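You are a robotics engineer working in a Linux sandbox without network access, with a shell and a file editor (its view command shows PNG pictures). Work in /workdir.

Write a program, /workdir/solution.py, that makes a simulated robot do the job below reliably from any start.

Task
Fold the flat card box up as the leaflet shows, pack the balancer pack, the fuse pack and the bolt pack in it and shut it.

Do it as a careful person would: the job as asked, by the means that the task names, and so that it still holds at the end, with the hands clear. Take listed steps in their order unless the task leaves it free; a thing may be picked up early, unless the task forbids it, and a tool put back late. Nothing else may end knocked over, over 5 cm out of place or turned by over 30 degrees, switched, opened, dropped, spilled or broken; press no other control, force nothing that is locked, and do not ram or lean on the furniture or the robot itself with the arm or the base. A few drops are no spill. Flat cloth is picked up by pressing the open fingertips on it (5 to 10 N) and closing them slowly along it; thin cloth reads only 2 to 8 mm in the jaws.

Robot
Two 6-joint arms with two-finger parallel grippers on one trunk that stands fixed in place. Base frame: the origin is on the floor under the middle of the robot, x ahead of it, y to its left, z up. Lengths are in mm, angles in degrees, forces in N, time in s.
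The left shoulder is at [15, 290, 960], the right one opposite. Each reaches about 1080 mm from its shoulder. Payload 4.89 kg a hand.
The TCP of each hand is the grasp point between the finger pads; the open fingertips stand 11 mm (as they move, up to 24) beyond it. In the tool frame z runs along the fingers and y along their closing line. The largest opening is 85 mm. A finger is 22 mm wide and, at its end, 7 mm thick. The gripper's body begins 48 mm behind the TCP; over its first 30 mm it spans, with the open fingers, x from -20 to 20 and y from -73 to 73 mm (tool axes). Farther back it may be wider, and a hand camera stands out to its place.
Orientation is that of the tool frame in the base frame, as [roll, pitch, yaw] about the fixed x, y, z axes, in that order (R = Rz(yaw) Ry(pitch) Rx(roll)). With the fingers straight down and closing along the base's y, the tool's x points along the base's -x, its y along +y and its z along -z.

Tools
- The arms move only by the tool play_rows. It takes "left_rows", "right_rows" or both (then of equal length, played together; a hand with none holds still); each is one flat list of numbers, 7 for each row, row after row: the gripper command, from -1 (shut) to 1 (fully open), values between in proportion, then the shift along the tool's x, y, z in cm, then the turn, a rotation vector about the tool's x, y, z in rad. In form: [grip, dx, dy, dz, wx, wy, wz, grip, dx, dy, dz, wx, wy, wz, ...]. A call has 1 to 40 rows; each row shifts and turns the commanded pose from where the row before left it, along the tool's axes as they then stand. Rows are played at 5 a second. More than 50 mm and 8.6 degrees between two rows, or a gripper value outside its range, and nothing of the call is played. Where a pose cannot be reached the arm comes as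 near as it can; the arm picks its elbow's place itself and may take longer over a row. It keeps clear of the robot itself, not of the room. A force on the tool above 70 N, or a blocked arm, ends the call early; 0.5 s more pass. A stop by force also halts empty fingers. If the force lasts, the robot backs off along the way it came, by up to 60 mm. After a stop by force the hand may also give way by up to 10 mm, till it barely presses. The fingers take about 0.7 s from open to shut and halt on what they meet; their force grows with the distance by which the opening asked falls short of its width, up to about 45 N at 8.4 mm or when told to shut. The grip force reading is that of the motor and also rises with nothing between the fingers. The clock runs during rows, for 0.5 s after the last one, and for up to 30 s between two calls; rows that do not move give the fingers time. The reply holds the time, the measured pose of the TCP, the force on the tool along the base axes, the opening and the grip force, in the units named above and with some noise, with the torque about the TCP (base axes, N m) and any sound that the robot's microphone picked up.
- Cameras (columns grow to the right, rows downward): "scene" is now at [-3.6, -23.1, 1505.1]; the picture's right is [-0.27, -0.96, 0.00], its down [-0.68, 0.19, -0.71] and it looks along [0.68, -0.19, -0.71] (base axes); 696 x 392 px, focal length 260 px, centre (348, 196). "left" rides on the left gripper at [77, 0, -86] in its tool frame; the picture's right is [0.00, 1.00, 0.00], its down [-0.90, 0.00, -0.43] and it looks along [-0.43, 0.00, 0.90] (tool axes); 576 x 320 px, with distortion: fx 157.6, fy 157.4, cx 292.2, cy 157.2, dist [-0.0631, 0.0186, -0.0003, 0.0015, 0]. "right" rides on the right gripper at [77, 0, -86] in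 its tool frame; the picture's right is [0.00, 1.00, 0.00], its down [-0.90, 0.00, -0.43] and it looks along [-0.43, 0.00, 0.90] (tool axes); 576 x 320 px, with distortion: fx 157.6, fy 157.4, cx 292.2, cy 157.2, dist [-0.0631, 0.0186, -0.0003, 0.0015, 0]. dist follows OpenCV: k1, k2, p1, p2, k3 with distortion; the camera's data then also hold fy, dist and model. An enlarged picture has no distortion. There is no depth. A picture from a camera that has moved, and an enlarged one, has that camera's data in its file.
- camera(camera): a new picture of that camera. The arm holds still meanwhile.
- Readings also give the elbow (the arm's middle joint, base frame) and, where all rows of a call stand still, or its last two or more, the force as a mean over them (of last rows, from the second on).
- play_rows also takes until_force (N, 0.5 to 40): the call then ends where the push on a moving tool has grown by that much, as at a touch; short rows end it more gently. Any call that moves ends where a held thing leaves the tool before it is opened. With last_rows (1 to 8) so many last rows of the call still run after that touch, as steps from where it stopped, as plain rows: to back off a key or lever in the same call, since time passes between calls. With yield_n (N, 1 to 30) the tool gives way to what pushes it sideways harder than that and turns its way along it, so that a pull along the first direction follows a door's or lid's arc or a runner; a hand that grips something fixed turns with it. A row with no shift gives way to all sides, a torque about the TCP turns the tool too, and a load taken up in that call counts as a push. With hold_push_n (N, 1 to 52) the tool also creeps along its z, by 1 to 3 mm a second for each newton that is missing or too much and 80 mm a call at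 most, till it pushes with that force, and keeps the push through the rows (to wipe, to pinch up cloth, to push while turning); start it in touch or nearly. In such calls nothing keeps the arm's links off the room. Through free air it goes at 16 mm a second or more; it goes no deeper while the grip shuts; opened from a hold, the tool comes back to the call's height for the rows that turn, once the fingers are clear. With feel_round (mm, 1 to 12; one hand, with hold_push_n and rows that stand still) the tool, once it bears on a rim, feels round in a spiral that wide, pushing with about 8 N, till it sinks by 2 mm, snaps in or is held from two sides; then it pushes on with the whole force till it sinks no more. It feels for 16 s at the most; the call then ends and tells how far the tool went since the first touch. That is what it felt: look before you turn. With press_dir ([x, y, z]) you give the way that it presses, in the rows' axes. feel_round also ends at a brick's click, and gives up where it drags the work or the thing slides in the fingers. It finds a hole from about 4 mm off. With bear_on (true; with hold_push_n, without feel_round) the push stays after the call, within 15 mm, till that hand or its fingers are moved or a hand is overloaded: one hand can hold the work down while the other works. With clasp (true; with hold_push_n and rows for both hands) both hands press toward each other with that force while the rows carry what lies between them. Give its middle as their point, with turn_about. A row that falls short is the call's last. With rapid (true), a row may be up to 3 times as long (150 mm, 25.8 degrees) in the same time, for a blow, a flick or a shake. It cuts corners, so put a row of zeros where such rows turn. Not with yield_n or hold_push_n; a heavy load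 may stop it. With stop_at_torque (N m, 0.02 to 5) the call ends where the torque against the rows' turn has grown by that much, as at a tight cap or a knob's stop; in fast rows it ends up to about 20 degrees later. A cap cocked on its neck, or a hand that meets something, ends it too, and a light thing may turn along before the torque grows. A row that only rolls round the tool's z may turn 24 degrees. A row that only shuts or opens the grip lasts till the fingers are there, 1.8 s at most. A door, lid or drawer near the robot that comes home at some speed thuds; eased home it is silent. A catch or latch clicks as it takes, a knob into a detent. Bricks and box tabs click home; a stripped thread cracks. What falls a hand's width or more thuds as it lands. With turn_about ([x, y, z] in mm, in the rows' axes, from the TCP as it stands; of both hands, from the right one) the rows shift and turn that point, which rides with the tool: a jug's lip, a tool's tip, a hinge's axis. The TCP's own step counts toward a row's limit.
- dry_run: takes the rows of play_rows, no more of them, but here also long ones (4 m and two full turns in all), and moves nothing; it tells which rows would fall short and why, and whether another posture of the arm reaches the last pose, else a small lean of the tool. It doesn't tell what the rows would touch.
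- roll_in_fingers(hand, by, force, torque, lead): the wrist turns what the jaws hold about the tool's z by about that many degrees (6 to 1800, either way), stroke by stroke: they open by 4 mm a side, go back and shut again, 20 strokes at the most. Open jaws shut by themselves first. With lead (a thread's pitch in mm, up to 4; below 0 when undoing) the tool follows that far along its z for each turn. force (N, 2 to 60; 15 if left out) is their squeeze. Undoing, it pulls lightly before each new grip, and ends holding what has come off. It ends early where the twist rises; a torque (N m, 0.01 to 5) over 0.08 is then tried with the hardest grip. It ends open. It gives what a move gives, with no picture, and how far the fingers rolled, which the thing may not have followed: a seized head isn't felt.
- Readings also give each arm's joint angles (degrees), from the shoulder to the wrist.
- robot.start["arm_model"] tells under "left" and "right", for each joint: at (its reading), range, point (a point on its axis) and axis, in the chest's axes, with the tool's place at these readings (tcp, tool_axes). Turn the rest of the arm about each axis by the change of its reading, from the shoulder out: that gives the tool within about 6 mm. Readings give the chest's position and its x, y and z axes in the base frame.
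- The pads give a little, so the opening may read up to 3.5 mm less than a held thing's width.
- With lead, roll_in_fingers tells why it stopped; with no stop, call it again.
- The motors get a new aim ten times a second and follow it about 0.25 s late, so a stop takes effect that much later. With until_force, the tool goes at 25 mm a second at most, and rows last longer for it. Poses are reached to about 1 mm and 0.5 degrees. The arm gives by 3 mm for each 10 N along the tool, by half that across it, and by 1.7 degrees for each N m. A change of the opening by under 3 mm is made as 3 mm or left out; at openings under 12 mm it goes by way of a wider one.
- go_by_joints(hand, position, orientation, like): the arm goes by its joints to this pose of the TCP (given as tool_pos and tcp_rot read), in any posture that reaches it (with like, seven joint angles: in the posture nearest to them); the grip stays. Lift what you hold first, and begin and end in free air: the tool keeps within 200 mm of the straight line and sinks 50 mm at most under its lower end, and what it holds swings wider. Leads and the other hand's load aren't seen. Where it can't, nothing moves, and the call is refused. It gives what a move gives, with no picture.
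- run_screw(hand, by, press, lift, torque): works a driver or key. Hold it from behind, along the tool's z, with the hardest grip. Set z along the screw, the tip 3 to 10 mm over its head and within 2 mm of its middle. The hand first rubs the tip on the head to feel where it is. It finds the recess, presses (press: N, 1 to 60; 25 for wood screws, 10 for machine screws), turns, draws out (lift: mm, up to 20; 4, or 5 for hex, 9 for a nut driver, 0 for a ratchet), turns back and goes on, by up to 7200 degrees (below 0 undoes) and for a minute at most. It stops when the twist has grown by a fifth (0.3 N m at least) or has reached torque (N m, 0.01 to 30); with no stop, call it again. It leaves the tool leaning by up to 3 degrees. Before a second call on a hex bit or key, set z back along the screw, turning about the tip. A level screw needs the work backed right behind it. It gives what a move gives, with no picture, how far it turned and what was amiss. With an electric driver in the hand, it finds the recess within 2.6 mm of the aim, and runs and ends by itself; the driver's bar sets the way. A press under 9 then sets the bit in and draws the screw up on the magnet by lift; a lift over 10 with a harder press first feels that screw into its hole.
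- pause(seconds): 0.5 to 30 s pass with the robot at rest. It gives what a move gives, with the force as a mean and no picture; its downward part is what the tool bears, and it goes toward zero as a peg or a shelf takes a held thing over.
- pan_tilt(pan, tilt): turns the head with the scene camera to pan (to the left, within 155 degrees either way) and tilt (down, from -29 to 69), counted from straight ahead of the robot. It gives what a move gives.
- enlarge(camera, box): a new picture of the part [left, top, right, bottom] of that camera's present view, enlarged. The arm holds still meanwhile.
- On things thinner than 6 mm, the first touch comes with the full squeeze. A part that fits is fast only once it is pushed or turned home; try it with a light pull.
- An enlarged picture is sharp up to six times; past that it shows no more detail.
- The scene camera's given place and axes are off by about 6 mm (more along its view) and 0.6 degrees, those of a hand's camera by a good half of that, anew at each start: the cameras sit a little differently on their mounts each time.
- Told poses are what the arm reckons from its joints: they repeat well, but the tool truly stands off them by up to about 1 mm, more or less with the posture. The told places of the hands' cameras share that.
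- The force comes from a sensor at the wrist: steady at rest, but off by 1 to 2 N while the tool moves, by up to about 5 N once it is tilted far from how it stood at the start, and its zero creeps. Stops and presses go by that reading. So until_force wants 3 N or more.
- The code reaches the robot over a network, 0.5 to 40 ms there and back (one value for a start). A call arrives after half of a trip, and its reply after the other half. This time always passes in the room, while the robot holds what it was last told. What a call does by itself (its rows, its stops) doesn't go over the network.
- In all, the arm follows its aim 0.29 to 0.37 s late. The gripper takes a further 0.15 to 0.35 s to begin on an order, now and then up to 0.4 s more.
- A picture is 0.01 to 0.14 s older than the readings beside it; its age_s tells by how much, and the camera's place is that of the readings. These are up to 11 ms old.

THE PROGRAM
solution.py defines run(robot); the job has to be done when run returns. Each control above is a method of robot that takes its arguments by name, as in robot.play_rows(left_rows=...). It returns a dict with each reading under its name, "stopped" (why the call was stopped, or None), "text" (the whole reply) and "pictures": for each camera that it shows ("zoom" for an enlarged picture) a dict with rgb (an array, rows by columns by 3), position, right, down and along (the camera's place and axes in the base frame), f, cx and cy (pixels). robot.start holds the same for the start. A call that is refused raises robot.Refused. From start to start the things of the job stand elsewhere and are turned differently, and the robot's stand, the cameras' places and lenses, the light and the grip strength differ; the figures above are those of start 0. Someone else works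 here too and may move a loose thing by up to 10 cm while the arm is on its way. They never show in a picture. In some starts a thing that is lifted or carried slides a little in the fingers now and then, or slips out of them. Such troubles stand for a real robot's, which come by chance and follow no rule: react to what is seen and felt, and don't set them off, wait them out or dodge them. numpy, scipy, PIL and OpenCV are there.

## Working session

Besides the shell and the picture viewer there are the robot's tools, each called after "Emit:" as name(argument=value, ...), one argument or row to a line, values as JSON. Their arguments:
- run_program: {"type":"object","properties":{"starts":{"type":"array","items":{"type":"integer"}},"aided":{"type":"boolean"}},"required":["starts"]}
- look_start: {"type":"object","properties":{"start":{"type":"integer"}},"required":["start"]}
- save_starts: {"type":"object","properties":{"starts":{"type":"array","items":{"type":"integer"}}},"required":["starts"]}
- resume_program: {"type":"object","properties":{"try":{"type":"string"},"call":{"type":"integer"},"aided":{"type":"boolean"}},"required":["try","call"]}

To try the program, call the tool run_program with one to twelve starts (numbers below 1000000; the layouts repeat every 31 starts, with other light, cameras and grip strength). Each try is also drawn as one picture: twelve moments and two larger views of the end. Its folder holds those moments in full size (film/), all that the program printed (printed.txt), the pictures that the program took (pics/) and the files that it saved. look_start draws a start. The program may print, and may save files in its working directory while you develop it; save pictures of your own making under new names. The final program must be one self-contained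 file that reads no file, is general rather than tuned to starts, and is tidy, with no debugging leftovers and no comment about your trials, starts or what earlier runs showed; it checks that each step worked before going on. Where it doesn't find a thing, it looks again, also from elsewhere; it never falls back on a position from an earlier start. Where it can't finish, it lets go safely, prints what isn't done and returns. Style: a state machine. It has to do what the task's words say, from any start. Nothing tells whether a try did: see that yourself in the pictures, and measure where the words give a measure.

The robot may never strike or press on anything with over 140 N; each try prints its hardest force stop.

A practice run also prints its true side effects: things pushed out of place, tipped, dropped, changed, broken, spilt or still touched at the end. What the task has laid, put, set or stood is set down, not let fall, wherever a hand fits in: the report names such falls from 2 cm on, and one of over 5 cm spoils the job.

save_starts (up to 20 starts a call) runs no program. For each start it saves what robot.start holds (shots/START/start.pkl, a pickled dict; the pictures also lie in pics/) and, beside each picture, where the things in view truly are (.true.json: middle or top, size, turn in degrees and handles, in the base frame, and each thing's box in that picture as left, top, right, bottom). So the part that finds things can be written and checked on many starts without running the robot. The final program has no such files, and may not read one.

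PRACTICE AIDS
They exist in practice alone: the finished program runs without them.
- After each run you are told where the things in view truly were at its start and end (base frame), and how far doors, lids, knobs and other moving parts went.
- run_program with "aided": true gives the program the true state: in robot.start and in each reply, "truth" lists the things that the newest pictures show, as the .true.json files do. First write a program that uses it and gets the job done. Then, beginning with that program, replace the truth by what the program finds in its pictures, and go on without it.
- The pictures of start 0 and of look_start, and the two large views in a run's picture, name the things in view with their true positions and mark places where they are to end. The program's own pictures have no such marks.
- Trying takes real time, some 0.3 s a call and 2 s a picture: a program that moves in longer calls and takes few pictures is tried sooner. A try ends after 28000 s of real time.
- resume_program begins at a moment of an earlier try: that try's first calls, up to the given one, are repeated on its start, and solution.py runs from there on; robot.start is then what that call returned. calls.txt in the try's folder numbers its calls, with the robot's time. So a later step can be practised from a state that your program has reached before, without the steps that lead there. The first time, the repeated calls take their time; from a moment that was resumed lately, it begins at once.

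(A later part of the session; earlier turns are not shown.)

```bash
cd /workdir && cat src/2_model.py src/3_vision.py
```

```text
# ---------------------------------------------------------------- the box and the packs

HALF_CARD = 1.5
SIDE_X, EAR_Y, FRONT_Y, BACK_Y, LID_Y, FLAP_Y, WING_X = 91.4, 70.7, -74.1, 74.2, 129.2, 267.1, 87
RIM = 58                     # height of the rolled front wall


class Panel:
    """A piece of the flat blank. Its outline begins and ends on the crease to its parent."""

    def __init__(self, parent, outline, mirror=(1, 1)):
        self.parent = parent
        self.outline = np.array([(x * mirror[0], y * mirror[1], HALF_CARD) for x, y in outline])
        self.hinge = (self.outline[0] + self.outline[-1]) / 2
        self.along = np.abs(unit(self.outline[0] - self.outline[-1]))
        across = np.cross(Z, self.along)
        self.out = across * np.sign(across @ (self.outline.mean(0) - self.hinge))
        self.axis = np.cross(self.out, Z)
        self.length = ((self.outline - self.hinge) @ self.out).max()
        self.bounds = ConvexHull(self.outline[:, :2]).equations

    def beyond(self, points):
        """How far points of the flat blank's plane lie outside the outline."""
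        return (points[:, :2] @ self.bounds[:, :2].T + self.bounds[:, 2]).max(1)


def mirrored(half):
    return half + [(-x, y) for x, y in reversed(half)]


def lay_out_panels():
    panels = {
        "floor": Panel(None, mirrored([(SIDE_X, FRONT_Y), (SIDE_X, BACK_Y)])),
        "front wall": Panel("floor", mirrored([(93, FRONT_Y), (93, -129.1)])),
        "wall top": Panel("front wall", mirrored([(88.5, -129.1), (88.5, -136.1)])),
        "inner wall": Panel("wall top", mirrored([(88.5, -136.1), (86, -190), (69, -190), (69, -193),
                                                  (33, -193), (33, -190)])),
        "back wall": Panel("floor", mirrored([(92.2, BACK_Y), (92.2, LID_Y)])),
        "lid": Panel("back wall", mirrored([(WING_X, LID_Y), (WING_X, FLAP_Y)])),
        "flap": Panel("lid", mirrored([(82, FLAP_Y), (70, 313)])),
    }
    side = [(SIDE_X, -EAR_Y), (146.4, -EAR_Y), (146.4, EAR_Y), (SIDE_X, EAR_Y)]
    ear = [(95, EAR_Y), (95, 130.7), (135, 130.7), (145, 110.7), (145, EAR_Y)]
    wing = [(WING_X, 133), (103, 140.5), (116.3, 153.6), (125.5, 168.7), (134, 186), (134, 243), (WING_X, 260)]
    for sign, where in ((1, "near"), (-1, "far")):
        panels[f"{where} side"] = Panel("floor", side, (sign, 1))
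        panels[f"{where} back ear"] = Panel(f"{where} side", ear, (sign, 1))
        panels[f"{where} front ear"] = Panel(f"{where} side", ear, (sign, -1))
        panels[f"{where} wing"] = Panel("lid", wing, (sign, 1))
    return panels


PANELS = lay_out_panels()


class Thing:
    """Something that rests on the table: the middle of its foot and its turn."""

    def __init__(self, origin, yaw):
        self.origin, self.yaw = np.array(origin, float), yaw

    @property
    def axes(self):
        return turn(Z, self.yaw)

    def to_base(self, points):
        return self.origin + np.asarray(points, float) @ self.axes.T

    def to_own(self, points):
        return (points - self.origin) @ self.axes

    def corners(self):
        return np.concatenate(self.shapes())


class Box(Thing):
    """The box with the angle of each crease: 0 is flat and 90 is folded."""

    def __init__(self, origin, yaw, angles=None):
        super().__init__(origin, yaw)
        self.angles = dict(angles or dict.fromkeys(PANELS, 0.0))

    def placed(self, origin, yaw):
        return Box(origin, yaw, self.angles)

    def bent(self, angles):
        return Box(self.origin, self.yaw, {**self.angles, **angles})

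    def frames(self):
        """For each panel, the turn and shift that take the flat blank's points to the base frame."""
        frames = {"floor": (self.axes, self.origin)}
        for name, panel in PANELS.items():
            if panel.parent:
                R, shift = frames[panel.parent]
                fold = turn(panel.axis, self.angles[name])
                frames[name] = R @ fold, shift + R @ (panel.hinge - fold @ panel.hinge)
        return frames

    def shapes(self):
        return [PANELS[name].outline @ R.T + shift for name, (R, shift) in self.frames().items()]

    def clearance(self, points):
        """About how near the nearest of these points comes to the card."""
        gaps = []
        for name, (R, shift) in self.frames().items():
            flat = (points - shift) @ R
            gaps.append(np.maximum(PANELS[name].beyond(flat), np.abs(flat[:, 2] - HALF_CARD) - HALF_CARD).min())
        return min(gaps)

    def pose(self, point, R, tool_point, grip=0):
        """The pose that puts a point of the tool on a point of the box; R is in the box's axes."""
        return Pose(self.to_base(point - R @ tool_point), self.axes @ R, grip)

    def touching(self, name, out, along, R, gap=0, grip=0, finger=0):
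        """The pose at which the fingers (or one of them) lie against a panel's outer face."""
        panel, (fold, shift) = PANELS[name], self.frames()[name]
        axes, hinge, R = fold @ np.c_[panel.out, panel.along, -Z], fold @ panel.hinge + shift, self.axes @ R
        points = finger_points(grip)
        points = points[points[:, 1] * finger >= 0]
        p = hinge + axes @ vec(out, along, 0) - R @ vec(0, finger * grip / 2, tip_reach(grip))
        local = (p + points @ R.T - hinge) @ axes
        half_width = ((panel.outline - panel.hinge) @ panel.along).max() + HALF_CARD
        facing = (local[:, 0] < panel.length) & (np.abs(local[:, 1]) < half_width)
        return Pose(p + axes[:, 2] * (HALF_CARD + gap - local[facing, 2].min()), R, grip)


PACK_SIZES = {"balancer": (72, 46, 18), "fuse": (56, 34, 17), "bolt": (60, 36, 17)}


class Pack(Thing):
    """A pack, with its size along its own x, y and z as it lies."""

    def __init__(self, name, origin, yaw, size=None):
        super().__init__(origin, yaw)
        self.name, self.size = name, size or PACK_SIZES[name]

    def placed(self, origin, yaw):
        return Pack(self.name, origin, yaw, self.size)

    def shapes(self):
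        cube = np.array([(x, y, z) for x in (-0.5, 0, 0.5) for y in (-0.5, 0, 0.5) for z in (0, 1)])
        return [self.to_base(cube * self.size)]


# ---------------------------------------------------------------- pictures

class Camera:
    """A camera, with how far it sits off its told place (shift and turn, in its own axes)."""

    def __init__(self, robot, name, hand=None):
        self.robot, self.name, self.hand = robot, name, hand
        self.error = np.zeros(6)
        self.spread = vec(3, 3, 4, 0.4, 0.4, 0.4) * (1 if hand else 2)
        self.table_warmth = -0.18
        self.remember(robot.start["pictures"][name])

    def remember(self, picture):
        self.whole = picture
        self.held_at = self.hand and (self.hand.p, self.hand.R)

    def overview(self):
        self.remember(self.robot.camera(camera=self.name)["pictures"][self.name])
        return View(self, self.whole)

    def look_at(self, points, margin):
        """An enlarged picture of these points and a margin round them."""
        points = np.concatenate([points + vec(x, y, 0) * margin for x in (-1, 1) for y in (-1, 1)])
        if self.hand:
            p, R = self.held_at
            points = p + (points - self.hand.p) @ self.hand.R @ R.T
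        whole = View(self, self.whole)
        pixels, size = whole.project(points), vec(*whole.rgb.shape[1::-1])
        low = np.clip(pixels.min(0), 0, size - 40)
        box = [float(value) for value in (*low, *np.clip(pixels.max(0), low + 40, size))]
        return View(self, self.robot.enlarge(camera=self.name, box=box)["pictures"]["zoom"])


class View:
    """A picture together with the geometry of its camera."""

    def __init__(self, camera, picture):
        self.camera, self.picture = camera, picture
        self.rgb = cv2.GaussianBlur(np.asarray(picture["rgb"], np.float32), (0, 0), 0.7)
        self.f = picture["f"]
        self.correct()

    def learn_table_colour(self, points):
        """Takes the table's colour from those of these points on it that show."""
        rgb = self.colours(self.project(points)[None])[0]
        warmth = np.log((rgb[:, 0] + 4) / (rgb[:, 2] + 4))[rgb.max(1) > 70]
        if (warmth < 0.1).sum() > 30:
            self.camera.table_warmth = np.median(warmth[warmth < 0.1])

    def correct(self):
        told = np.c_[self.picture["right"], self.picture["down"], self.picture["along"]]
        self.position = self.picture["position"] + told @ self.camera.error[:3]
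        self.axes = told @ Rotation.from_rotvec(np.radians(self.camera.error[3:])).as_matrix()

    def project(self, points):
        local = (points - self.position) @ self.axes
        centre = vec(self.picture["cx"], self.picture["cy"]) - 0.5
        return centre + self.f * local[..., :2] / np.maximum(local[..., 2:], 1)

    def colours(self, pixels):
        """The colours at a two-dimensional array of pixels; black outside the picture."""
        return cv2.remap(self.rgb, np.clip(pixels, -9, 9999).astype(np.float32), None, cv2.INTER_LINEAR)

    def kinds(self, rgb):
        """Which of these colours belong to the table, the card and each pack."""
        red, green, blue = np.moveaxis(np.log(rgb + 4), -1, 0)
        warm, yellow, lit = red - blue - self.camera.table_warmth, green - (red + blue) / 2, rgb.max(-1) > 62
        return {"lit": lit,
                "table": lit & (warm > -0.25) & (warm < 0.11),
                "card": (rgb[..., 0] > 28) & (warm > 0.55) & (red - green < 0.55) & (yellow < 0.33),
                "balancer": lit & (warm < -0.45),
                "fuse": lit & (yellow > 0.33),
                "bolt": lit & (warm > 0.11) & (warm < 0.52) | (rgb.min(-1) > 245)}


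class Grid:
    """Square cells on the table's top; rows run along x and columns along y."""

    def __init__(self, low, high, z, cell):
        self.low, self.z, self.cell = vec(*low[:2]), z, cell
        x, y = np.meshgrid(np.arange(low[0], high[0], cell), np.arange(low[1], high[1], cell), indexing="ij")
        self.points = np.stack([x, y, np.full(x.shape, z)], -1)
        self.shape = x.shape

    def cells(self, points):
        index = np.clip(np.rint((points[..., :2] - self.low) / self.cell), 0, np.subtract(self.shape, 1)).astype(int)
        return index[..., 0], index[..., 1]

    def cover(self, shapes, eye=None):
        """The cells under convex shapes, or those that the shapes hide from an eye."""
        mask = np.zeros(self.shape, np.uint8)
        for shape in shapes:
            if eye is not None:
                shape = eye + (shape - eye) * (self.z - eye[2]) / np.minimum(shape[:, 2:] - eye[2], -10)
            corners = np.rint((shape[:, 1::-1] - self.low[::-1]) / self.cell * 16).astype(np.int32)
            cv2.fillConvexPoly(mask, cv2.convexHull(corners), 1, shift=4)
        return mask > 0

    def distance(self, mask):
        """Each cell's distance from the nearest marked one."""
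        return cv2.distanceTransform((~mask).astype(np.uint8), cv2.DIST_L2, 5).clip(0, 1e4) * self.cell


def match(view, thing, kind, reach, yaws, cell):
    """Slides and turns a thing's silhouette over the picture; gives the best score (to 1) and place."""
    radius = 1.3 * np.linalg.norm(thing.corners() - thing.origin, axis=1).max() + 20
    grid = Grid(thing.origin[:2] - radius - reach, thing.origin[:2] + radius + reach, thing.origin[2], cell)
    patch = Grid(thing.origin - radius, thing.origin + radius, thing.origin[2], cell)
    kinds = view.kinds(view.colours(view.project(grid.points)))
    speck, lettering = (np.ones((2 * round(size / cell) + 1,) * 2, np.uint8) for size in (1.2, 3))
    own = cv2.morphologyEx(kinds[kind].astype(np.uint8), cv2.MORPH_OPEN, speck)
    own = cv2.morphologyEx(own, cv2.MORPH_CLOSE, lettering)
    evidence = np.where(own, 1, -1.0 * kinds["lit"]).astype(np.float32)
    best = (-1, thing)
    for yaw in yaws:
        inside = patch.cover(thing.placed(thing.origin, yaw).shapes(), view.position)
        ring = (patch.distance(inside) < 6 + 1.5 * cell) & ~inside
        template = (0.6 * inside / inside.sum() - 0.4 * ring / ring.sum()).astype(np.float32)
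        _, score, _, (column, row) = cv2.minMaxLoc(cv2.matchTemplate(evidence, template, cv2.TM_CCORR))
        if score > best[0]:
            best = score, thing.placed(thing.origin + vec(*(vec(row, column) * cell - reach), 0), yaw)
    return best


def find_pack(view, guess, reach):
    """Looks for a pack within reach of a guess, lying on any of its faces; None if it isn't there."""
    length, width, height = PACK_SIZES[guess.name]
    best = 0.6, None
    for size, doubt in (((length, width, height), 0), ((length, height, width), 0.05), ((width, height, length), 0.05)):
        _, pack = match(view, Pack(guess.name, guess.origin, 0, size), guess.name, reach, range(0, 180, 10), 3)
        score, pack = match(view, pack, guess.name, 10, pack.yaw + np.arange(-9, 10, 1.5), 1)
        if score - doubt > best[0]:
            best = score - doubt, pack
        if best[0] > 0.85:
            break
    return best[1]


# ---------------------------------------------------------------- fitting the box's edges

NAMES = list(PANELS)


def sample_outlines():
    """Points along all outlines: place, outward direction, panel, and crease (0 on a cut edge)."""
    samples = []
    for index, panel in enumerate(PANELS.values()):
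        following = np.roll(panel.outline, -1, axis=0)
        winding = np.sign(np.cross(panel.outline, following)[:, 2].sum())
        for a, b in zip(panel.outline, following):
            count = int(np.linalg.norm(b - a) / 5)
            for point in np.linspace(a, b, 2 * count + 1)[1::2]:
                creases = [number for number, other in enumerate(PANELS.values())
                           if other.parent and abs((point - other.hinge) @ other.out) < 0.5
                           and np.linalg.norm(point - other.hinge) < np.linalg.norm(other.outline[0] - other.hinge)]
                samples.append((point, winding * np.cross(unit(b - a), Z), index, max(creases, default=0)))
    return [np.array(column) for column in zip(*samples)]


def hangs_on(name, ancestor):
    return name == ancestor or bool(name) and hangs_on(PANELS[name].parent, ancestor)


EDGE_POINT, EDGE_OUT, EDGE_PANEL, EDGE_CREASE = sample_outlines()
MOVED_BY = {ancestor: np.array([hangs_on(name, ancestor) for name in NAMES])[EDGE_PANEL] for ancestor in NAMES}


class Edges:
    """The edges of a box that a view should show, and how strong the picture's edges are beside them."""

    def __init__(self, view, box, search):
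        frames = box.frames()
        R, shift = (np.array(part)[EDGE_PANEL] for part in zip(*frames.values()))
        middle = np.einsum("nij,nj->ni", R, EDGE_POINT) + shift
        out, normal = np.einsum("nij,nj->ni", R, EDGE_OUT), R[:, :, 2]
        sight = view.position - middle
        distance = np.linalg.norm(sight, axis=1)
        facing = (sight * normal).sum(1) / distance
        to_face = normal * np.sign(facing)[:, None] * HALF_CARD
        to_face = np.where(EDGE_CREASE[:, None] > 0, 0.8 * (to_face + out * HALF_CARD), to_face)
        folded = np.array([box.angles[name] for name in NAMES])[EDGE_CREASE] > 45
        shown = ((EDGE_CREASE == 0) | folded & (facing < -0.25)) & ~self.hidden(view, frames, middle + to_face)
        cut_shown = (EDGE_CREASE == 0) & ((sight * out).sum(1) > 0)

        pixel = view.project(middle + to_face)
        shown &= ((pixel > 4) & (pixel < vec(*view.rgb.shape[1::-1]) - 5)).all(1)
        slope = np.stack([view.project(middle + to_face + axis) - pixel for axis in (X, Y, Z)], -1)
        across = np.einsum("nij,nj->ni", slope, np.cross(normal, out))[:, ::-1] * (1, -1)
        across /= np.maximum(np.linalg.norm(across, axis=1, keepdims=True), 1e-9)
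        scale = np.maximum(view.f / distance, 1.0)
        behind = np.where(cut_shown[:, None], view.project(middle - to_face), pixel)

        self.offsets = np.arange(-search, search + 0.1, 0.5)
        lanes = (across * scale[:, None])[:, None] * np.arange(-search - 1, search + 1.1, 0.5)[:, None]
        strips = [view.colours(line[:, None] + lanes) for line in (pixel, behind)]
        tones = [np.log(strip + 12) for strip in strips]
        strength = sum(np.tanh(np.linalg.norm(tone[:, 3:-1] - tone[:, 1:-3], axis=2) / 0.3) for tone in tones) / 2
        kinds = view.kinds(strips[0])
        near_card = cv2.dilate(kinds["card"].astype(np.uint8), np.ones((1, 25), np.uint8))
        self.index = np.flatnonzero(shown & ((kinds["card"] | kinds["table"]).mean(1) > 0.2))
        self.strength = (strength * near_card[:, 2:-2])[self.index]
        self.points = middle[self.index]
        self.gradient = (np.einsum("ni,nij->nj", across, slope) / scale[:, None])[self.index]

    @staticmethod
    def hidden(view, frames, points):
        hidden = np.zeros(len(points), bool)
        for number, (name, (R, shift)) in enumerate(frames.items()):
            eye, flat = (view.position - shift) @ R - Z * HALF_CARD, (points - shift) @ R - Z * HALF_CARD
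            behind = np.flatnonzero((flat[:, 2] * np.sign(eye[2]) < -2) & (EDGE_PANEL != number))
            hit = eye + (flat[behind] - eye) * eye[2] / (eye[2] - flat[behind, 2:])
            hidden[behind] |= PANELS[name].beyond(hit) < 2
        return hidden

    def misses(self, window):
        """For each point, how far off the likeliest edge lies, and its strength."""
        best = (self.strength * np.exp(-0.5 * (self.offsets / window) ** 2)).argmax(1)
        near = np.abs(self.offsets - self.offsets[best][:, None]) <= 1
        weight = near * self.strength ** 3 + 1e-9 * near
        return (weight @ self.offsets) / weight.sum(1), self.strength[np.arange(len(best)), best]

    def support(self, name="floor"):
        """How well the picture bears out a panel and all that hangs on it, from 0 to 1."""
        found = self.strength[MOVED_BY[name][self.index]][:, np.abs(self.offsets) <= 1]
        return np.minimum(found.max(1, initial=0) / 0.4, 1).sum() / (len(found) + 4)


def scan_angle(views, box, name, low, high):
    """Tries a crease through a range of angles and keeps the one that the pictures bear out best."""
    def merit(angle):
        support = sum(Edges(view, box.bent({name: angle}), 5).support(name) for view in views) / len(views)
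        return support - 0.002 * abs(angle - box.angles[name])

    box.angles[name] = float(max(np.arange(low, high, 130 / (PANELS[name].length + 10)), key=merit))


def fit_box(views, box, loose=(), windows=(6, 4, 2.5, 1.5, 1.5), calibrate=False, height_spread=0.01):
    """Fits the box's place and folded creases, and if asked the cameras' errors, to the pictures' edges."""
    creases = [name for name in NAMES if box.angles[name] or name in loose]
    cameras = list(dict.fromkeys(view.camera for view in views)) if calibrate else []
    spread = np.concatenate([[30, 30, height_spread, 10], [10 if name in loose else 1 for name in creases],
                             *[camera.spread for camera in cameras]])
    moved = np.concatenate([np.zeros(4 + len(creases)), *[camera.error for camera in cameras]])
    for window in windows:
        frames, rows, misses, weights = box.frames(), [], [], []
        for view in views:
            edges = Edges(view, box, max(5, 2 * window))

            def swing(axis, pivot):
                return np.radians((np.cross(axis, edges.points - pivot) * edges.gradient).sum(1))

            columns = [*edges.gradient.T, swing(Z, box.origin)]
            for name in creases:
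                R, shift = frames[name]
                columns.append(swing(R @ PANELS[name].axis, R @ PANELS[name].hinge + shift) * MOVED_BY[name][edges.index])
            for camera in cameras:
                own = -float(camera is view.camera)
                columns += [own * edges.gradient @ axis for axis in view.axes.T]
                columns += [own * swing(axis, view.position) for axis in view.axes.T]
            miss, strength = edges.misses(window)
            rows.append(np.transpose(columns))
            misses.append(miss)
            weights.append(np.clip(strength / 0.4 - 0.3, 0, 1))
        rows, misses, weights = map(np.concatenate, (rows, misses, weights))
        step = np.zeros(len(spread))
        for tolerance in (window, window / 2, window / 3, window / 3):
            weight = weights / (1 + ((misses - rows @ step) / max(tolerance, 0.7)) ** 2)
            step = np.linalg.solve((rows.T * weight) @ rows + np.diag(spread ** -2.0),
                                   (rows.T * weight) @ misses - moved / spread ** 2)
        moved += step
        box.origin, box.yaw = box.origin + step[:3], box.yaw + step[3]
        for name, change in zip(creases, step[4:]):
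            box.angles[name] += change
        for camera, change in zip(cameras, step[4 + len(creases):].reshape(-1, 6)):
            camera.error = camera.error + change
        for view in views:
            view.correct()
    return min(Edges(view, box, 5).support() for view in views)
```

```bash
cd /workdir && cat src/4_table.py
```

```text
# ---------------------------------------------------------------- the table and the ways over it

def largest_part(mask):
    count, labels, stats, _ = cv2.connectedComponentsWithStats(without_specks(mask).astype(np.uint8))
    if count < 2:
        raise Trouble("the table is not to be seen")
    return labels == 1 + stats[1:, cv2.CC_STAT_AREA].argmax()


def without_specks(mask, size=3):
    return cv2.morphologyEx(mask.astype(np.uint8), cv2.MORPH_OPEN, np.ones((size, size), np.uint8)) > 0


class Table:
    """The table's front edge and left end, its free top, and the heights of what else stands about."""

    def __init__(self, view, box, packs):
        self.z = box.origin[2]
        self.grid = grid = Grid(box.origin[:2] - vec(500, 700), box.origin[:2] + vec(500, 800), self.z, 4)
        rgb = view.colours(view.project(grid.points))
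        kinds = view.kinds(rgb)
        top = largest_part(kinds["table"])
        top = largest_part(top & (rgb[..., 2] > 0.6 * np.median(rgb[top, 2])))
        shapes = [shape for thing in (box, *packs) for shape in thing.shapes()]
        covered = grid.distance(grid.cover(shapes, view.position)) < 14
        x, y = grid.points[..., 0], grid.points[..., 1]

        columns = np.flatnonzero(top.sum(0) > 20)
        rows = top.argmax(0)[columns]
        bare = ~covered[rows, columns]
        self.slope, self.front = siegelslopes(x[rows, columns][bare] - 2, y[rows, columns][bare])
        self.left_end = np.median(np.where(top, y, -1e4).max(1)[top.sum(1) > 20])

        depth = x - self.front - self.slope * y
        beside = y > self.left_end - 6
        other = without_specks(~(top | covered | beside & kinds["bolt"]) & (depth > 15), 5)
        self.heights = other * np.where(beside, 50.0, 320.0)
        self.room = np.minimum(grid.distance(other), np.minimum(depth - 20, self.left_end + 12 - y))

    def place(self, box, depth, y):
        """The box square to the front edge, with the middle of its floor so far behind it."""
        return box.placed(vec(self.front + self.slope * y + depth, y, self.z), 180 - math.degrees(self.slope))

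    def folding_place(self, box):
        return self.place(box, 70, min(self.left_end - 213, -130))

    def lid_place(self, box, depth=57):
        return self.place(box, depth, min(self.left_end / 2 - 110, -50))

    def packing_place(self, box):
        return self.lid_place(box, 100)


Grasp = namedtuple("Grasp", "hand quarter lean opening")
SQUEEZE = 4
HOVER = 35


def grasp_pose(pack, grasp, opening=0, rise=0):
    """The hand on a pack: its camera toward one of the pack's four sides, leaning that way."""
    width = pack.size[1 - grasp.quarter % 2]
    R = turn(Z, pack.yaw + 90 * grasp.quarter) @ leaning(0, grasp.lean)
    height = max(pack.size[2] - 18, 0) + 4.5 + PAD_HALF_WIDTH * abs(sin_cos(grasp.lean)[0])
    return Pose(pack.origin + Z * (height + rise) - R[:, 2] * tip_reach(width), R, min(width + opening, FULL_GRIP))


class Planner:
    """Finds grasps, places and ways that keep a hand and its load clear of everything."""

    def __init__(self, table, box, others):
        self.table, self.box, self.others = table, box, list(others)
        heights = table.heights.copy()
        for pack in self.others:
            heights[table.grid.cover(pack.shapes())] = pack.origin[2] + pack.size[2] - table.z
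        self.heights = cv2.dilate(heights, np.ones((3, 3), np.uint8))

    def clear(self, hand, poses, margin, load=()):
        if not all(hand.reaches(pose) for pose in poses):
            return False
        body = np.array([*hand_points(poses[-1].grip), *load])
        points = np.concatenate([pose.p + body @ pose.R.T for pose in poses])
        above = points[:, 2] - self.table.z - self.heights[self.table.grid.cells(points)]
        return above.min() > margin and self.box.clearance(points) > margin

    def way(self, hand, start, goal, pack=None):
        """The lowest clear way between two poses, with the pack that is held at the start; or None."""
        load = (pack.corners() - start.p) @ start.R if pack else ()
        detours = [[], *[[self.box.to_base(point)] for point in ((-190, 0, 120), (0, -40, 150), (0, -40, 260))]]
        for detour in detours:
            for height in (60, 105, 150):
                ends = [pose._replace(p=vec(*pose.p[:2], max(pose.p[2], self.table.z + height))) for pose in (start, goal)]
                corners = np.array([ends[0].p, *detour, ends[1].p])
                gone = np.r_[0, np.linalg.norm(np.diff(corners, axis=0), axis=1).cumsum()]
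                count = max(math.ceil(gone[-1] / 20), steps_between(start, goal, 20, 8))
                line = np.transpose([np.interp(np.linspace(0, gone[-1], count + 1)[1:], gone, axis) for axis in corners.T])
                poses = [pose._replace(p=p) for pose, p in zip(hand.sweep(*ends, count), line)]
                if self.clear(hand, poses, 10, load):
                    return [ends[0], *poses]
        return None

    def grasps(self, hands, pack):
        """The grasps that fit a pack, the most upright first."""
        for lean in (0, 8, -8, 15, -15, 25, -25, 34, -35, -45, -52):
            for hand in hands:
                for quarter in sorted(range(4), key=lambda k: abs(wrap(pack.yaw + 90 * k - 180))):
                    for opening in (24, 9):
                        grasp = Grasp(hand, quarter, lean, opening)
                        if self.fits(pack, grasp, opening):
                            yield grasp
                            break

    def fits(self, pack, grasp, opening):
        return self.clear(grasp.hand, [grasp_pose(pack, grasp, opening, rise) for rise in (0, 15, 30, 45)], 1)

    def transfer(self, hands, pack, places):
        """A grasp and one of the places that the pack can be carried to with it; or None."""
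        for grasp in self.grasps(hands, pack):
            fitting = (place for place in places if self.fits(place, grasp, 6))
            for place in islice(fitting, 4):
                if self.way(grasp.hand, grasp_pose(pack, grasp), grasp_pose(place, grasp), pack):
                    return grasp, place
        return None

    def free_places(self, pack, keep_off, near):
        """Places on the table for a pack, off the marked cells, the nearest to a point first."""
        grid = self.table.grid
        free = (self.table.room > 45) & (grid.distance(keep_off) > 30)
        for other in self.others:
            free &= np.linalg.norm(grid.points - other.origin, axis=2) > 95
        points = sorted(grid.points[::5, ::5][free[::5, ::5]], key=lambda point: np.linalg.norm(point - near))
        return [pack.placed(point, pack.yaw + change) for point in points[:30]
                for change in (0, 30, -30, 60, -60, 90, -90)]
```

```bash
cd /workdir && sed -n 1,330p src/5_job.py
```

```text
# ---------------------------------------------------------------- the job

TABLE_HEIGHT = 740           # a first guess; the hand feels for the real one
SET_ROWS = 24                # rows for which a crease is held bent so that it takes a set
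TRAY_HOLD = vec(0, 10, 3), leaning(-30, 0, 90)


class Lever:
    """A closed fingertip that works a panel round its crease from outside."""

    def __init__(self, box, name, along, R):
        panel = PANELS[name]
        self.box, self.R, self.out, self.length = box, R, panel.out, panel.length
        self.hinge = panel.hinge + panel.along * along
        self.point = lowest_tip(R) - (panel.out @ R) * (PAD_HALF_WIDTH, PAD_THICKNESS, 0)

    def at(self, out, up, lean=0):
        return self.box.pose(self.hinge + self.out * out + Z * up, turn(np.cross(Z, self.out), lean) @ self.R, self.point)

    def arc(self, angle, radius, lean=0):
        s, c = sin_cos(angle)
        return self.at(radius * c + HALF_CARD * s, radius * s - HALF_CARD * c, lean)

    def under(self, angle, lean, lap=13):
        """The panel's edge rides on the leaning finger until the fingertip meets its face."""
        if angle >= 90 - lean:
            return self.arc(angle, self.length - lap, lean)
        (s, c), (lean_s, lean_c) = sin_cos(angle), sin_cos(lean)
        return self.at(self.length * c + HALF_CARD * s - lap * lean_s, self.length * s - HALF_CARD * c - lap * lean_c, lean)


class Job:
    """The state machine. Each state looks, does what is still to do, and checks the outcome."""

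    def __init__(self, robot):
        self.robot = robot
        self.arms = Arms(robot)
        self.left, self.right = self.arms.hands
        self.scene = Camera(robot, "scene")
        self.eyes = {hand: Camera(robot, hand.name, hand) for hand in self.arms.hands}
        self.box = Box(vec(850, -200, TABLE_HEIGHT), 180)
        self.table = None
        self.packs = {}
        self.states = {
            "find the box and the packs": self.survey,
            "lay the flat box along the table's edge": self.lay_out,
            "check the cameras against the flat box": self.calibrate,
            "fold the sides up": self.fold_sides,
            "fold the back ears in": self.fold_back_ears,
            "fold the front ears in": self.fold_front_ears,
            "roll the front wall over and lock it": self.close_front,
            "fold the lid's wings and flap": self.fold_lid_edges,
            "raise the back wall": self.raise_back_wall,
            "pack the three packs": self.pack,
            "shut the lid": self.shut,
        }

    def run(self):
        to_do, failures = list(self.states), Counter()
        while to_do:
            state = to_do[0]
            try:
                self.states[state]()
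                to_do.pop(0)
            except (Trouble, self.robot.Refused) as trouble:
                print(f"Could not {state}: {trouble}")
                self.let_go()
                failures[state] += 1
                if failures[state] > 3:
                    print("Not done:", "; ".join(to_do))
                    return
        print("The box is folded, packed and shut.")

    # ------------------------------------------------------------ getting about

    def above(self, height):
        return self.box.origin[2] + height

    def resting(self, hand):
        place = (480, 300) if hand is self.left else (400, -540)
        return Pose(vec(*place, self.above(260)), leaning(0, 0, 180), hand.aim.grip)

    def stand_clear(self, *hands):
        for hand in hands or self.arms.hands:
            self.release(hand)
            if np.linalg.norm(hand.aim.p - self.resting(hand).p) > 20:
                self.go(hand, self.resting(hand))

    def go(self, hand, goal):
        """Takes an empty hand to a pose, round whatever is known to stand in the way."""
        way = self.table and self.planner().way(hand, hand.aim, goal)
        if way:
            self.arms.move({hand: way[::2] + way[-1:]})
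        self.arms.travel({hand: goal}, self.above(0 if way else 260))

    def release(self, hand):
        if hand.bearing is not None:
            self.arms.lift(hand, 100)

    def hold(self, hand, point, R, force):
        """Holds the box down with a closed fingertip."""
        if hand.bearing is not None and np.allclose(hand.bearing, point):
            return
        self.release(hand)
        for _ in range(3):
            aimed = self.box.origin
            leant = self.box.axes.T @ hand.lean_to_reach(self.box.to_base(point + Z * 50), self.box.axes @ R, self.box.axes @ Y)
            hover = self.box.pose(vec(*point[:2], 90), leant, lowest_tip(leant))
            self.arms.travel({hand: hover}, self.above(115))
            self.look()
            if np.linalg.norm(self.box.origin - aimed) < 8:
                self.arms.move({hand: [self.box.pose(point + Z * rise, leant, lowest_tip(leant)) for rise in (9, 2, -1)]})
                self.arms.bear(hand, force, point)
                return
        raise Trouble("the box does not stay where it was seen")

    def let_go(self):
        """Sets down what is held, and takes the hands off the work."""
        for hand in (self.right, self.left):
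            try:
                hand.sync()
                if hand.loaded:
                    self.arms.feel(hand, hand.shifted(Z * (self.above(15) - hand.p[2])), 4, step=4)
                    hand.loaded = False
                if 3 < hand.width < 75:
                    self.arms.move({hand: [hand.gripping(hand.width + 10)]}, still=3)
                if hand.p[2] < self.above(200):
                    self.arms.lift(hand, 90)
            except (Trouble, self.robot.Refused) as trouble:
                print(f"The {hand.name} hand could not let go: {trouble}")
        try:
            self.stand_clear()
        except (Trouble, self.robot.Refused) as trouble:
            print(f"The hands could not stand clear: {trouble}")

    # ------------------------------------------------------------ looking

    def look(self, expected=None, check=()):
        """Measures the box anew: creases near their expected angles, those to check at any angle."""
        expected = expected or {}
        box = self.box.bent(expected)
        loose = [*expected, *check]
        for reach in (0, 130):
            view = self.scene.look_at(box.corners(), 20 + reach)
            if reach:
                _, box = match(view, box, "card", reach, box.yaw + np.arange(-40, 41, 2), 4)
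                view = self.scene.look_at(box.corners(), 20)
            fitted = box.bent({})
            fit_box([view], fitted, loose)
            for name in check:
                scan_angle([view], fitted, name, 0, 115)
            if fit_box([view], fitted, loose, (3, 2, 1.5)) > 0.75:
                self.box = fitted
                return
        raise Trouble("the box is not to be seen in the shape that it should have")

    def look_over_table(self):
        """With the hands aside, finds the packs wherever they are."""
        self.stand_clear()
        for pan in (None, 10, -35):
            if pan is not None:
                self.turn_head(pan)
            view = self.scene.look_at(self.table_corners, 30)
            middle, reach = self.table_corners.mean(0), np.ptp(self.table_corners, axis=0)[:2] / 2 + 20
            packs = {name: find_pack(view, Pack(name, middle, 0), reach) for name in PACK_SIZES}
            packs = {name: pack or self.packs.get(name) for name, pack in packs.items()}
            if all(packs.values()):
                self.packs = packs
                return view
        raise Trouble("not all three packs are to be seen")

    def turn_head(self, pan):
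        self.robot.pan_tilt(pan=pan, tilt=43)
        return self.scene.overview()

    def spot(self, hand, pack, reach):
        """Looks for a pack with a hand's camera."""
        return find_pack(self.eyes[hand].look_at(pack.corners(), reach), pack, reach)

    def planner(self, pack=None):
        return Planner(self.table, self.box, [other for other in self.packs.values() if other is not pack])

    # ------------------------------------------------------------ states: making ready

    def survey(self):
        self.arms.travel({hand: self.resting(hand) for hand in self.arms.hands}, self.above(260))
        for pan in (-15, 25, -55):
            view = self.turn_head(pan)
            score, box = match(view, self.box, "card", vec(400, 700), range(0, 360, 6), 8)
            if score > 0.6:
                break
        else:
            raise Trouble("the flat box is not to be seen")
        view.learn_table_colour(self.round_about(box))
        grid = Grid(box.origin - 700, box.origin + 700, box.origin[2], 8)
        top = grid.points[largest_part(view.kinds(view.colours(view.project(grid.points)))["table"])]
        low, high = np.percentile(top, (0.3, 99.7), axis=0)
        self.table_corners = np.array([(x, y, low[2]) for x in (low[0], high[0]) for y in (low[1], high[1])])
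        view = self.look_over_table()
        _, self.box = match(view, box, "card", 24, box.yaw + np.arange(-5, 6), 3)
        fit_box([view], self.box)
        self.table = Table(view, self.box, self.packs.values())
        self.feel_height()

    @staticmethod
    def round_about(box):
        return box.to_base([(175 * c, 60 + 290 * s, 0) for s, c in map(sin_cos, range(360))])

    def feel_height(self):
        hand, point = self.right, self.box.to_base((-20, 150, 3))
        R = hand.lean_to_reach(point + Z * 80, leaning(0, 0, 180), -Y)
        tip = R @ lowest_tip(R)
        self.arms.travel({hand: Pose(point + Z * 30 - tip, R, 0)}, self.above(100))
        if not self.arms.feel(hand, hand.shifted(-Z * 70), 4, step=3):
            raise Trouble("the flat box is not to be felt")
        self.table.z = self.box.origin[2] = self.table_corners[:, 2] = hand.p[2] + tip[2] - 2.5

    def lay_out(self):
        """Moves the packs out of the way and slides the flat box to where it will be folded."""
        spots = {self.left: (vec(40, -100, 3), leaning(-20)), self.right: (vec(-20, 190, 3), leaning(0))}
        grid = self.table.grid
        for _ in range(12):
            goal = self.table.folding_place(self.box)
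            tray = self.table.packing_place(self.box).shapes()[:1]
            needed = (grid.distance(grid.cover(goal.shapes() + tray)) < 42) | (grid.distance(self.swept(goal)) < 15)
            in_the_way = [pack for pack in self.packs.values() if needed[grid.cells(pack.corners())].any()]
            if not in_the_way and self.is_at(goal):
                return
            if not in_the_way:
                self.slide(goal, spots)
            elif not any(self.park(pack, grid.distance(needed) < 12) for pack in in_the_way):
                self.slide(self.clear_of_packs(goal), spots)
            self.look()
        raise Trouble("the flat box does not come to its place")

    def swept(self, goal):
        shift, swing = goal.origin - self.box.origin, wrap(goal.yaw - self.box.yaw)
        return self.table.grid.cover([shape for t in np.linspace(0, 1.1, 9) for shape in
                                      self.box.placed(self.box.origin + shift * t, self.box.yaw + swing * t).shapes()])

    def clear_of_packs(self, goal):
        """The nearest place along the edge that the flat box can be slid to without meeting a pack."""
        cells = self.table.grid.cells(np.concatenate([pack.corners() for pack in self.packs.values()]))
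        places = [goal.placed(goal.to_base(Y * shift), goal.yaw) for shift in range(0, 260, 20)]
        return max(places, key=lambda place: min(self.table.grid.distance(self.swept(place))[cells].min(), 15))

    def is_at(self, goal):
        off = goal.to_own(self.box.origin)
        return abs(off[0]) < 6 and abs(off[1]) < 12 and abs(wrap(goal.yaw - self.box.yaw)) < 2

    def slide(self, goal, spots):
        """Presses fingertips on the box and draws it along; they slip a little, so they go farther."""
        downs, ends = {}, {}
        for hand, (point, R) in spots.items():
            self.release(hand)
            start = self.box.to_base(point)
            end = start + 1.1 * (goal.to_base(point) - start)
            R = goal.axes @ R
            for place in (start, end):
                R = hand.lean_to_reach(place + Z * 60, R, np.cross(place - hand.shoulder, Z))
            downs[hand], ends[hand] = (Pose(place - Z * 8 - R @ lowest_tip(R), R, 0) for place in (start, end))
        self.arms.travel({hand: pose._replace(p=pose.p + Z * 18) for hand, pose in downs.items()}, self.above(105))
        self.arms.move({hand: [pose] for hand, pose in downs.items()}, step=5, still=1)
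        self.arms.move({hand: [Pose(p, pose.R, 0) for p in np.linspace(hand.aim.p, pose.p, 14)] for hand, pose in ends.items()}, still=1)
        self.arms.move({hand: [hand.shifted(Z * 15), hand.shifted(Z * 85)] for hand in spots})

    def bring_to(self, goal, spots):
        for _ in range(4):
            if self.is_at(goal):
                return
            self.slide(goal, spots)
            self.look()
        raise Trouble("the box does not slide to its place")

    def calibrate(self):
        """Each hand looks at the flat box from opposite sides, which shows how every camera sits."""
        views = []
        for hand, stands in ((self.left, ((40, -120, -80), (20, -20, 80))), (self.right, ((0, 0, 80), (0, 150, -80)))):
            self.stand_clear(self.right if hand is self.left else self.left)
            for x, y, roll in stands:
                tip = self.box.to_base((x, y, 120))
                R = hand.lean_to_reach(tip, self.box.axes @ leaning(0, 0, roll), np.cross(tip - hand.shoulder, Z))
                self.arms.travel({hand: Pose(tip - R[:, 2] * tip_reach(0), R, FULL_GRIP)}, self.above(120))
                views.append(self.eyes[hand].look_at(self.box.corners(), 25))
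                views[-1].learn_table_colour(self.round_about(self.box))
        self.stand_clear()
        seen = self.scene.look_at(self.box.corners(), 20)
        fit_box([seen], self.box)
        _, box = match(views[2], self.box, "card", 40, self.box.yaw + np.arange(-2, 3), 2)
        if fit_box(views, box, windows=(10, 7, 4, 2.5, 1.5, 1.5), calibrate=True) < 0.7:
            raise Trouble("the hands' pictures do not agree")
        self.scene.error[:3] += (box.origin - self.box.origin) @ seen.axes
        seen.correct()
        if fit_box([*views, seen], box, windows=(6, 4, 2.5, 1.5, 1.5, 1.5), calibrate=True) < 0.7:
            raise Trouble("the cameras' pictures do not agree")
        self.box = box
        self.table = Table(self.look_over_table(), self.box, self.packs.values())

    # ------------------------------------------------------------ states: folding

    def pry(self, hand, lever, angle, preload=6):
        """Sets a fingertip on the table, wedges it against a flat panel's edge and lifts that."""
        length = lever.length
        self.arms.travel({hand: lever.at(length + 10, 7)}, self.above(115))
        if not self.arms.feel(hand, lever.at(length + 10, -10), 3.5):
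            raise Trouble("the table is not to be felt")
        table_felt = Z * (hand.aim.p[2] - lever.at(length, -1).p[2])
        lever.hinge = lever.hinge + table_felt
        self.arms.move({hand: [lever.arc(0, length - preload)]}, step=4, still=2)
        way = [lever.arc(a, length - preload) for a in np.linspace(0, angle, int(angle / 5) + 1)]
        way += way[-1:] * 4 + [lever.arc(a, length - 3) for a in np.linspace(angle, 0.55 * angle, 5)]
        self.arms.move({hand: way + [lever.arc(angle / 2, length + 14)]})
        lever.hinge = lever.hinge - table_felt

    def crease(self, hand, pose_at, start, end):
        """Bends a crease well past its angle, holds it there and lets it spring back gently."""
        self.arms.move({hand: [pose_at(a) for a in np.linspace(start, end, int((end - start) / 8) + 2)]},
                       step=12, still=SET_ROWS)
        self.arms.move({hand: [pose_at(a) for a in np.linspace(end, 0.55 * end - 20, 8)]})

    def fold_up(self, name, along, overbend):
        """Folds a side or a wing with the right hand. The near ones stand out over the table's edge."""
        hand, angle, near = self.right, self.box.angles[name], name.startswith("near")
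        lever, lean = Lever(self.box, name, along, leaning(30)), 35 * near
        if not near and angle < 18:
            self.pry(hand, Lever(self.box, name, along - 20, leaning(30)), 58)
            angle, height = 24, 0
        else:
```

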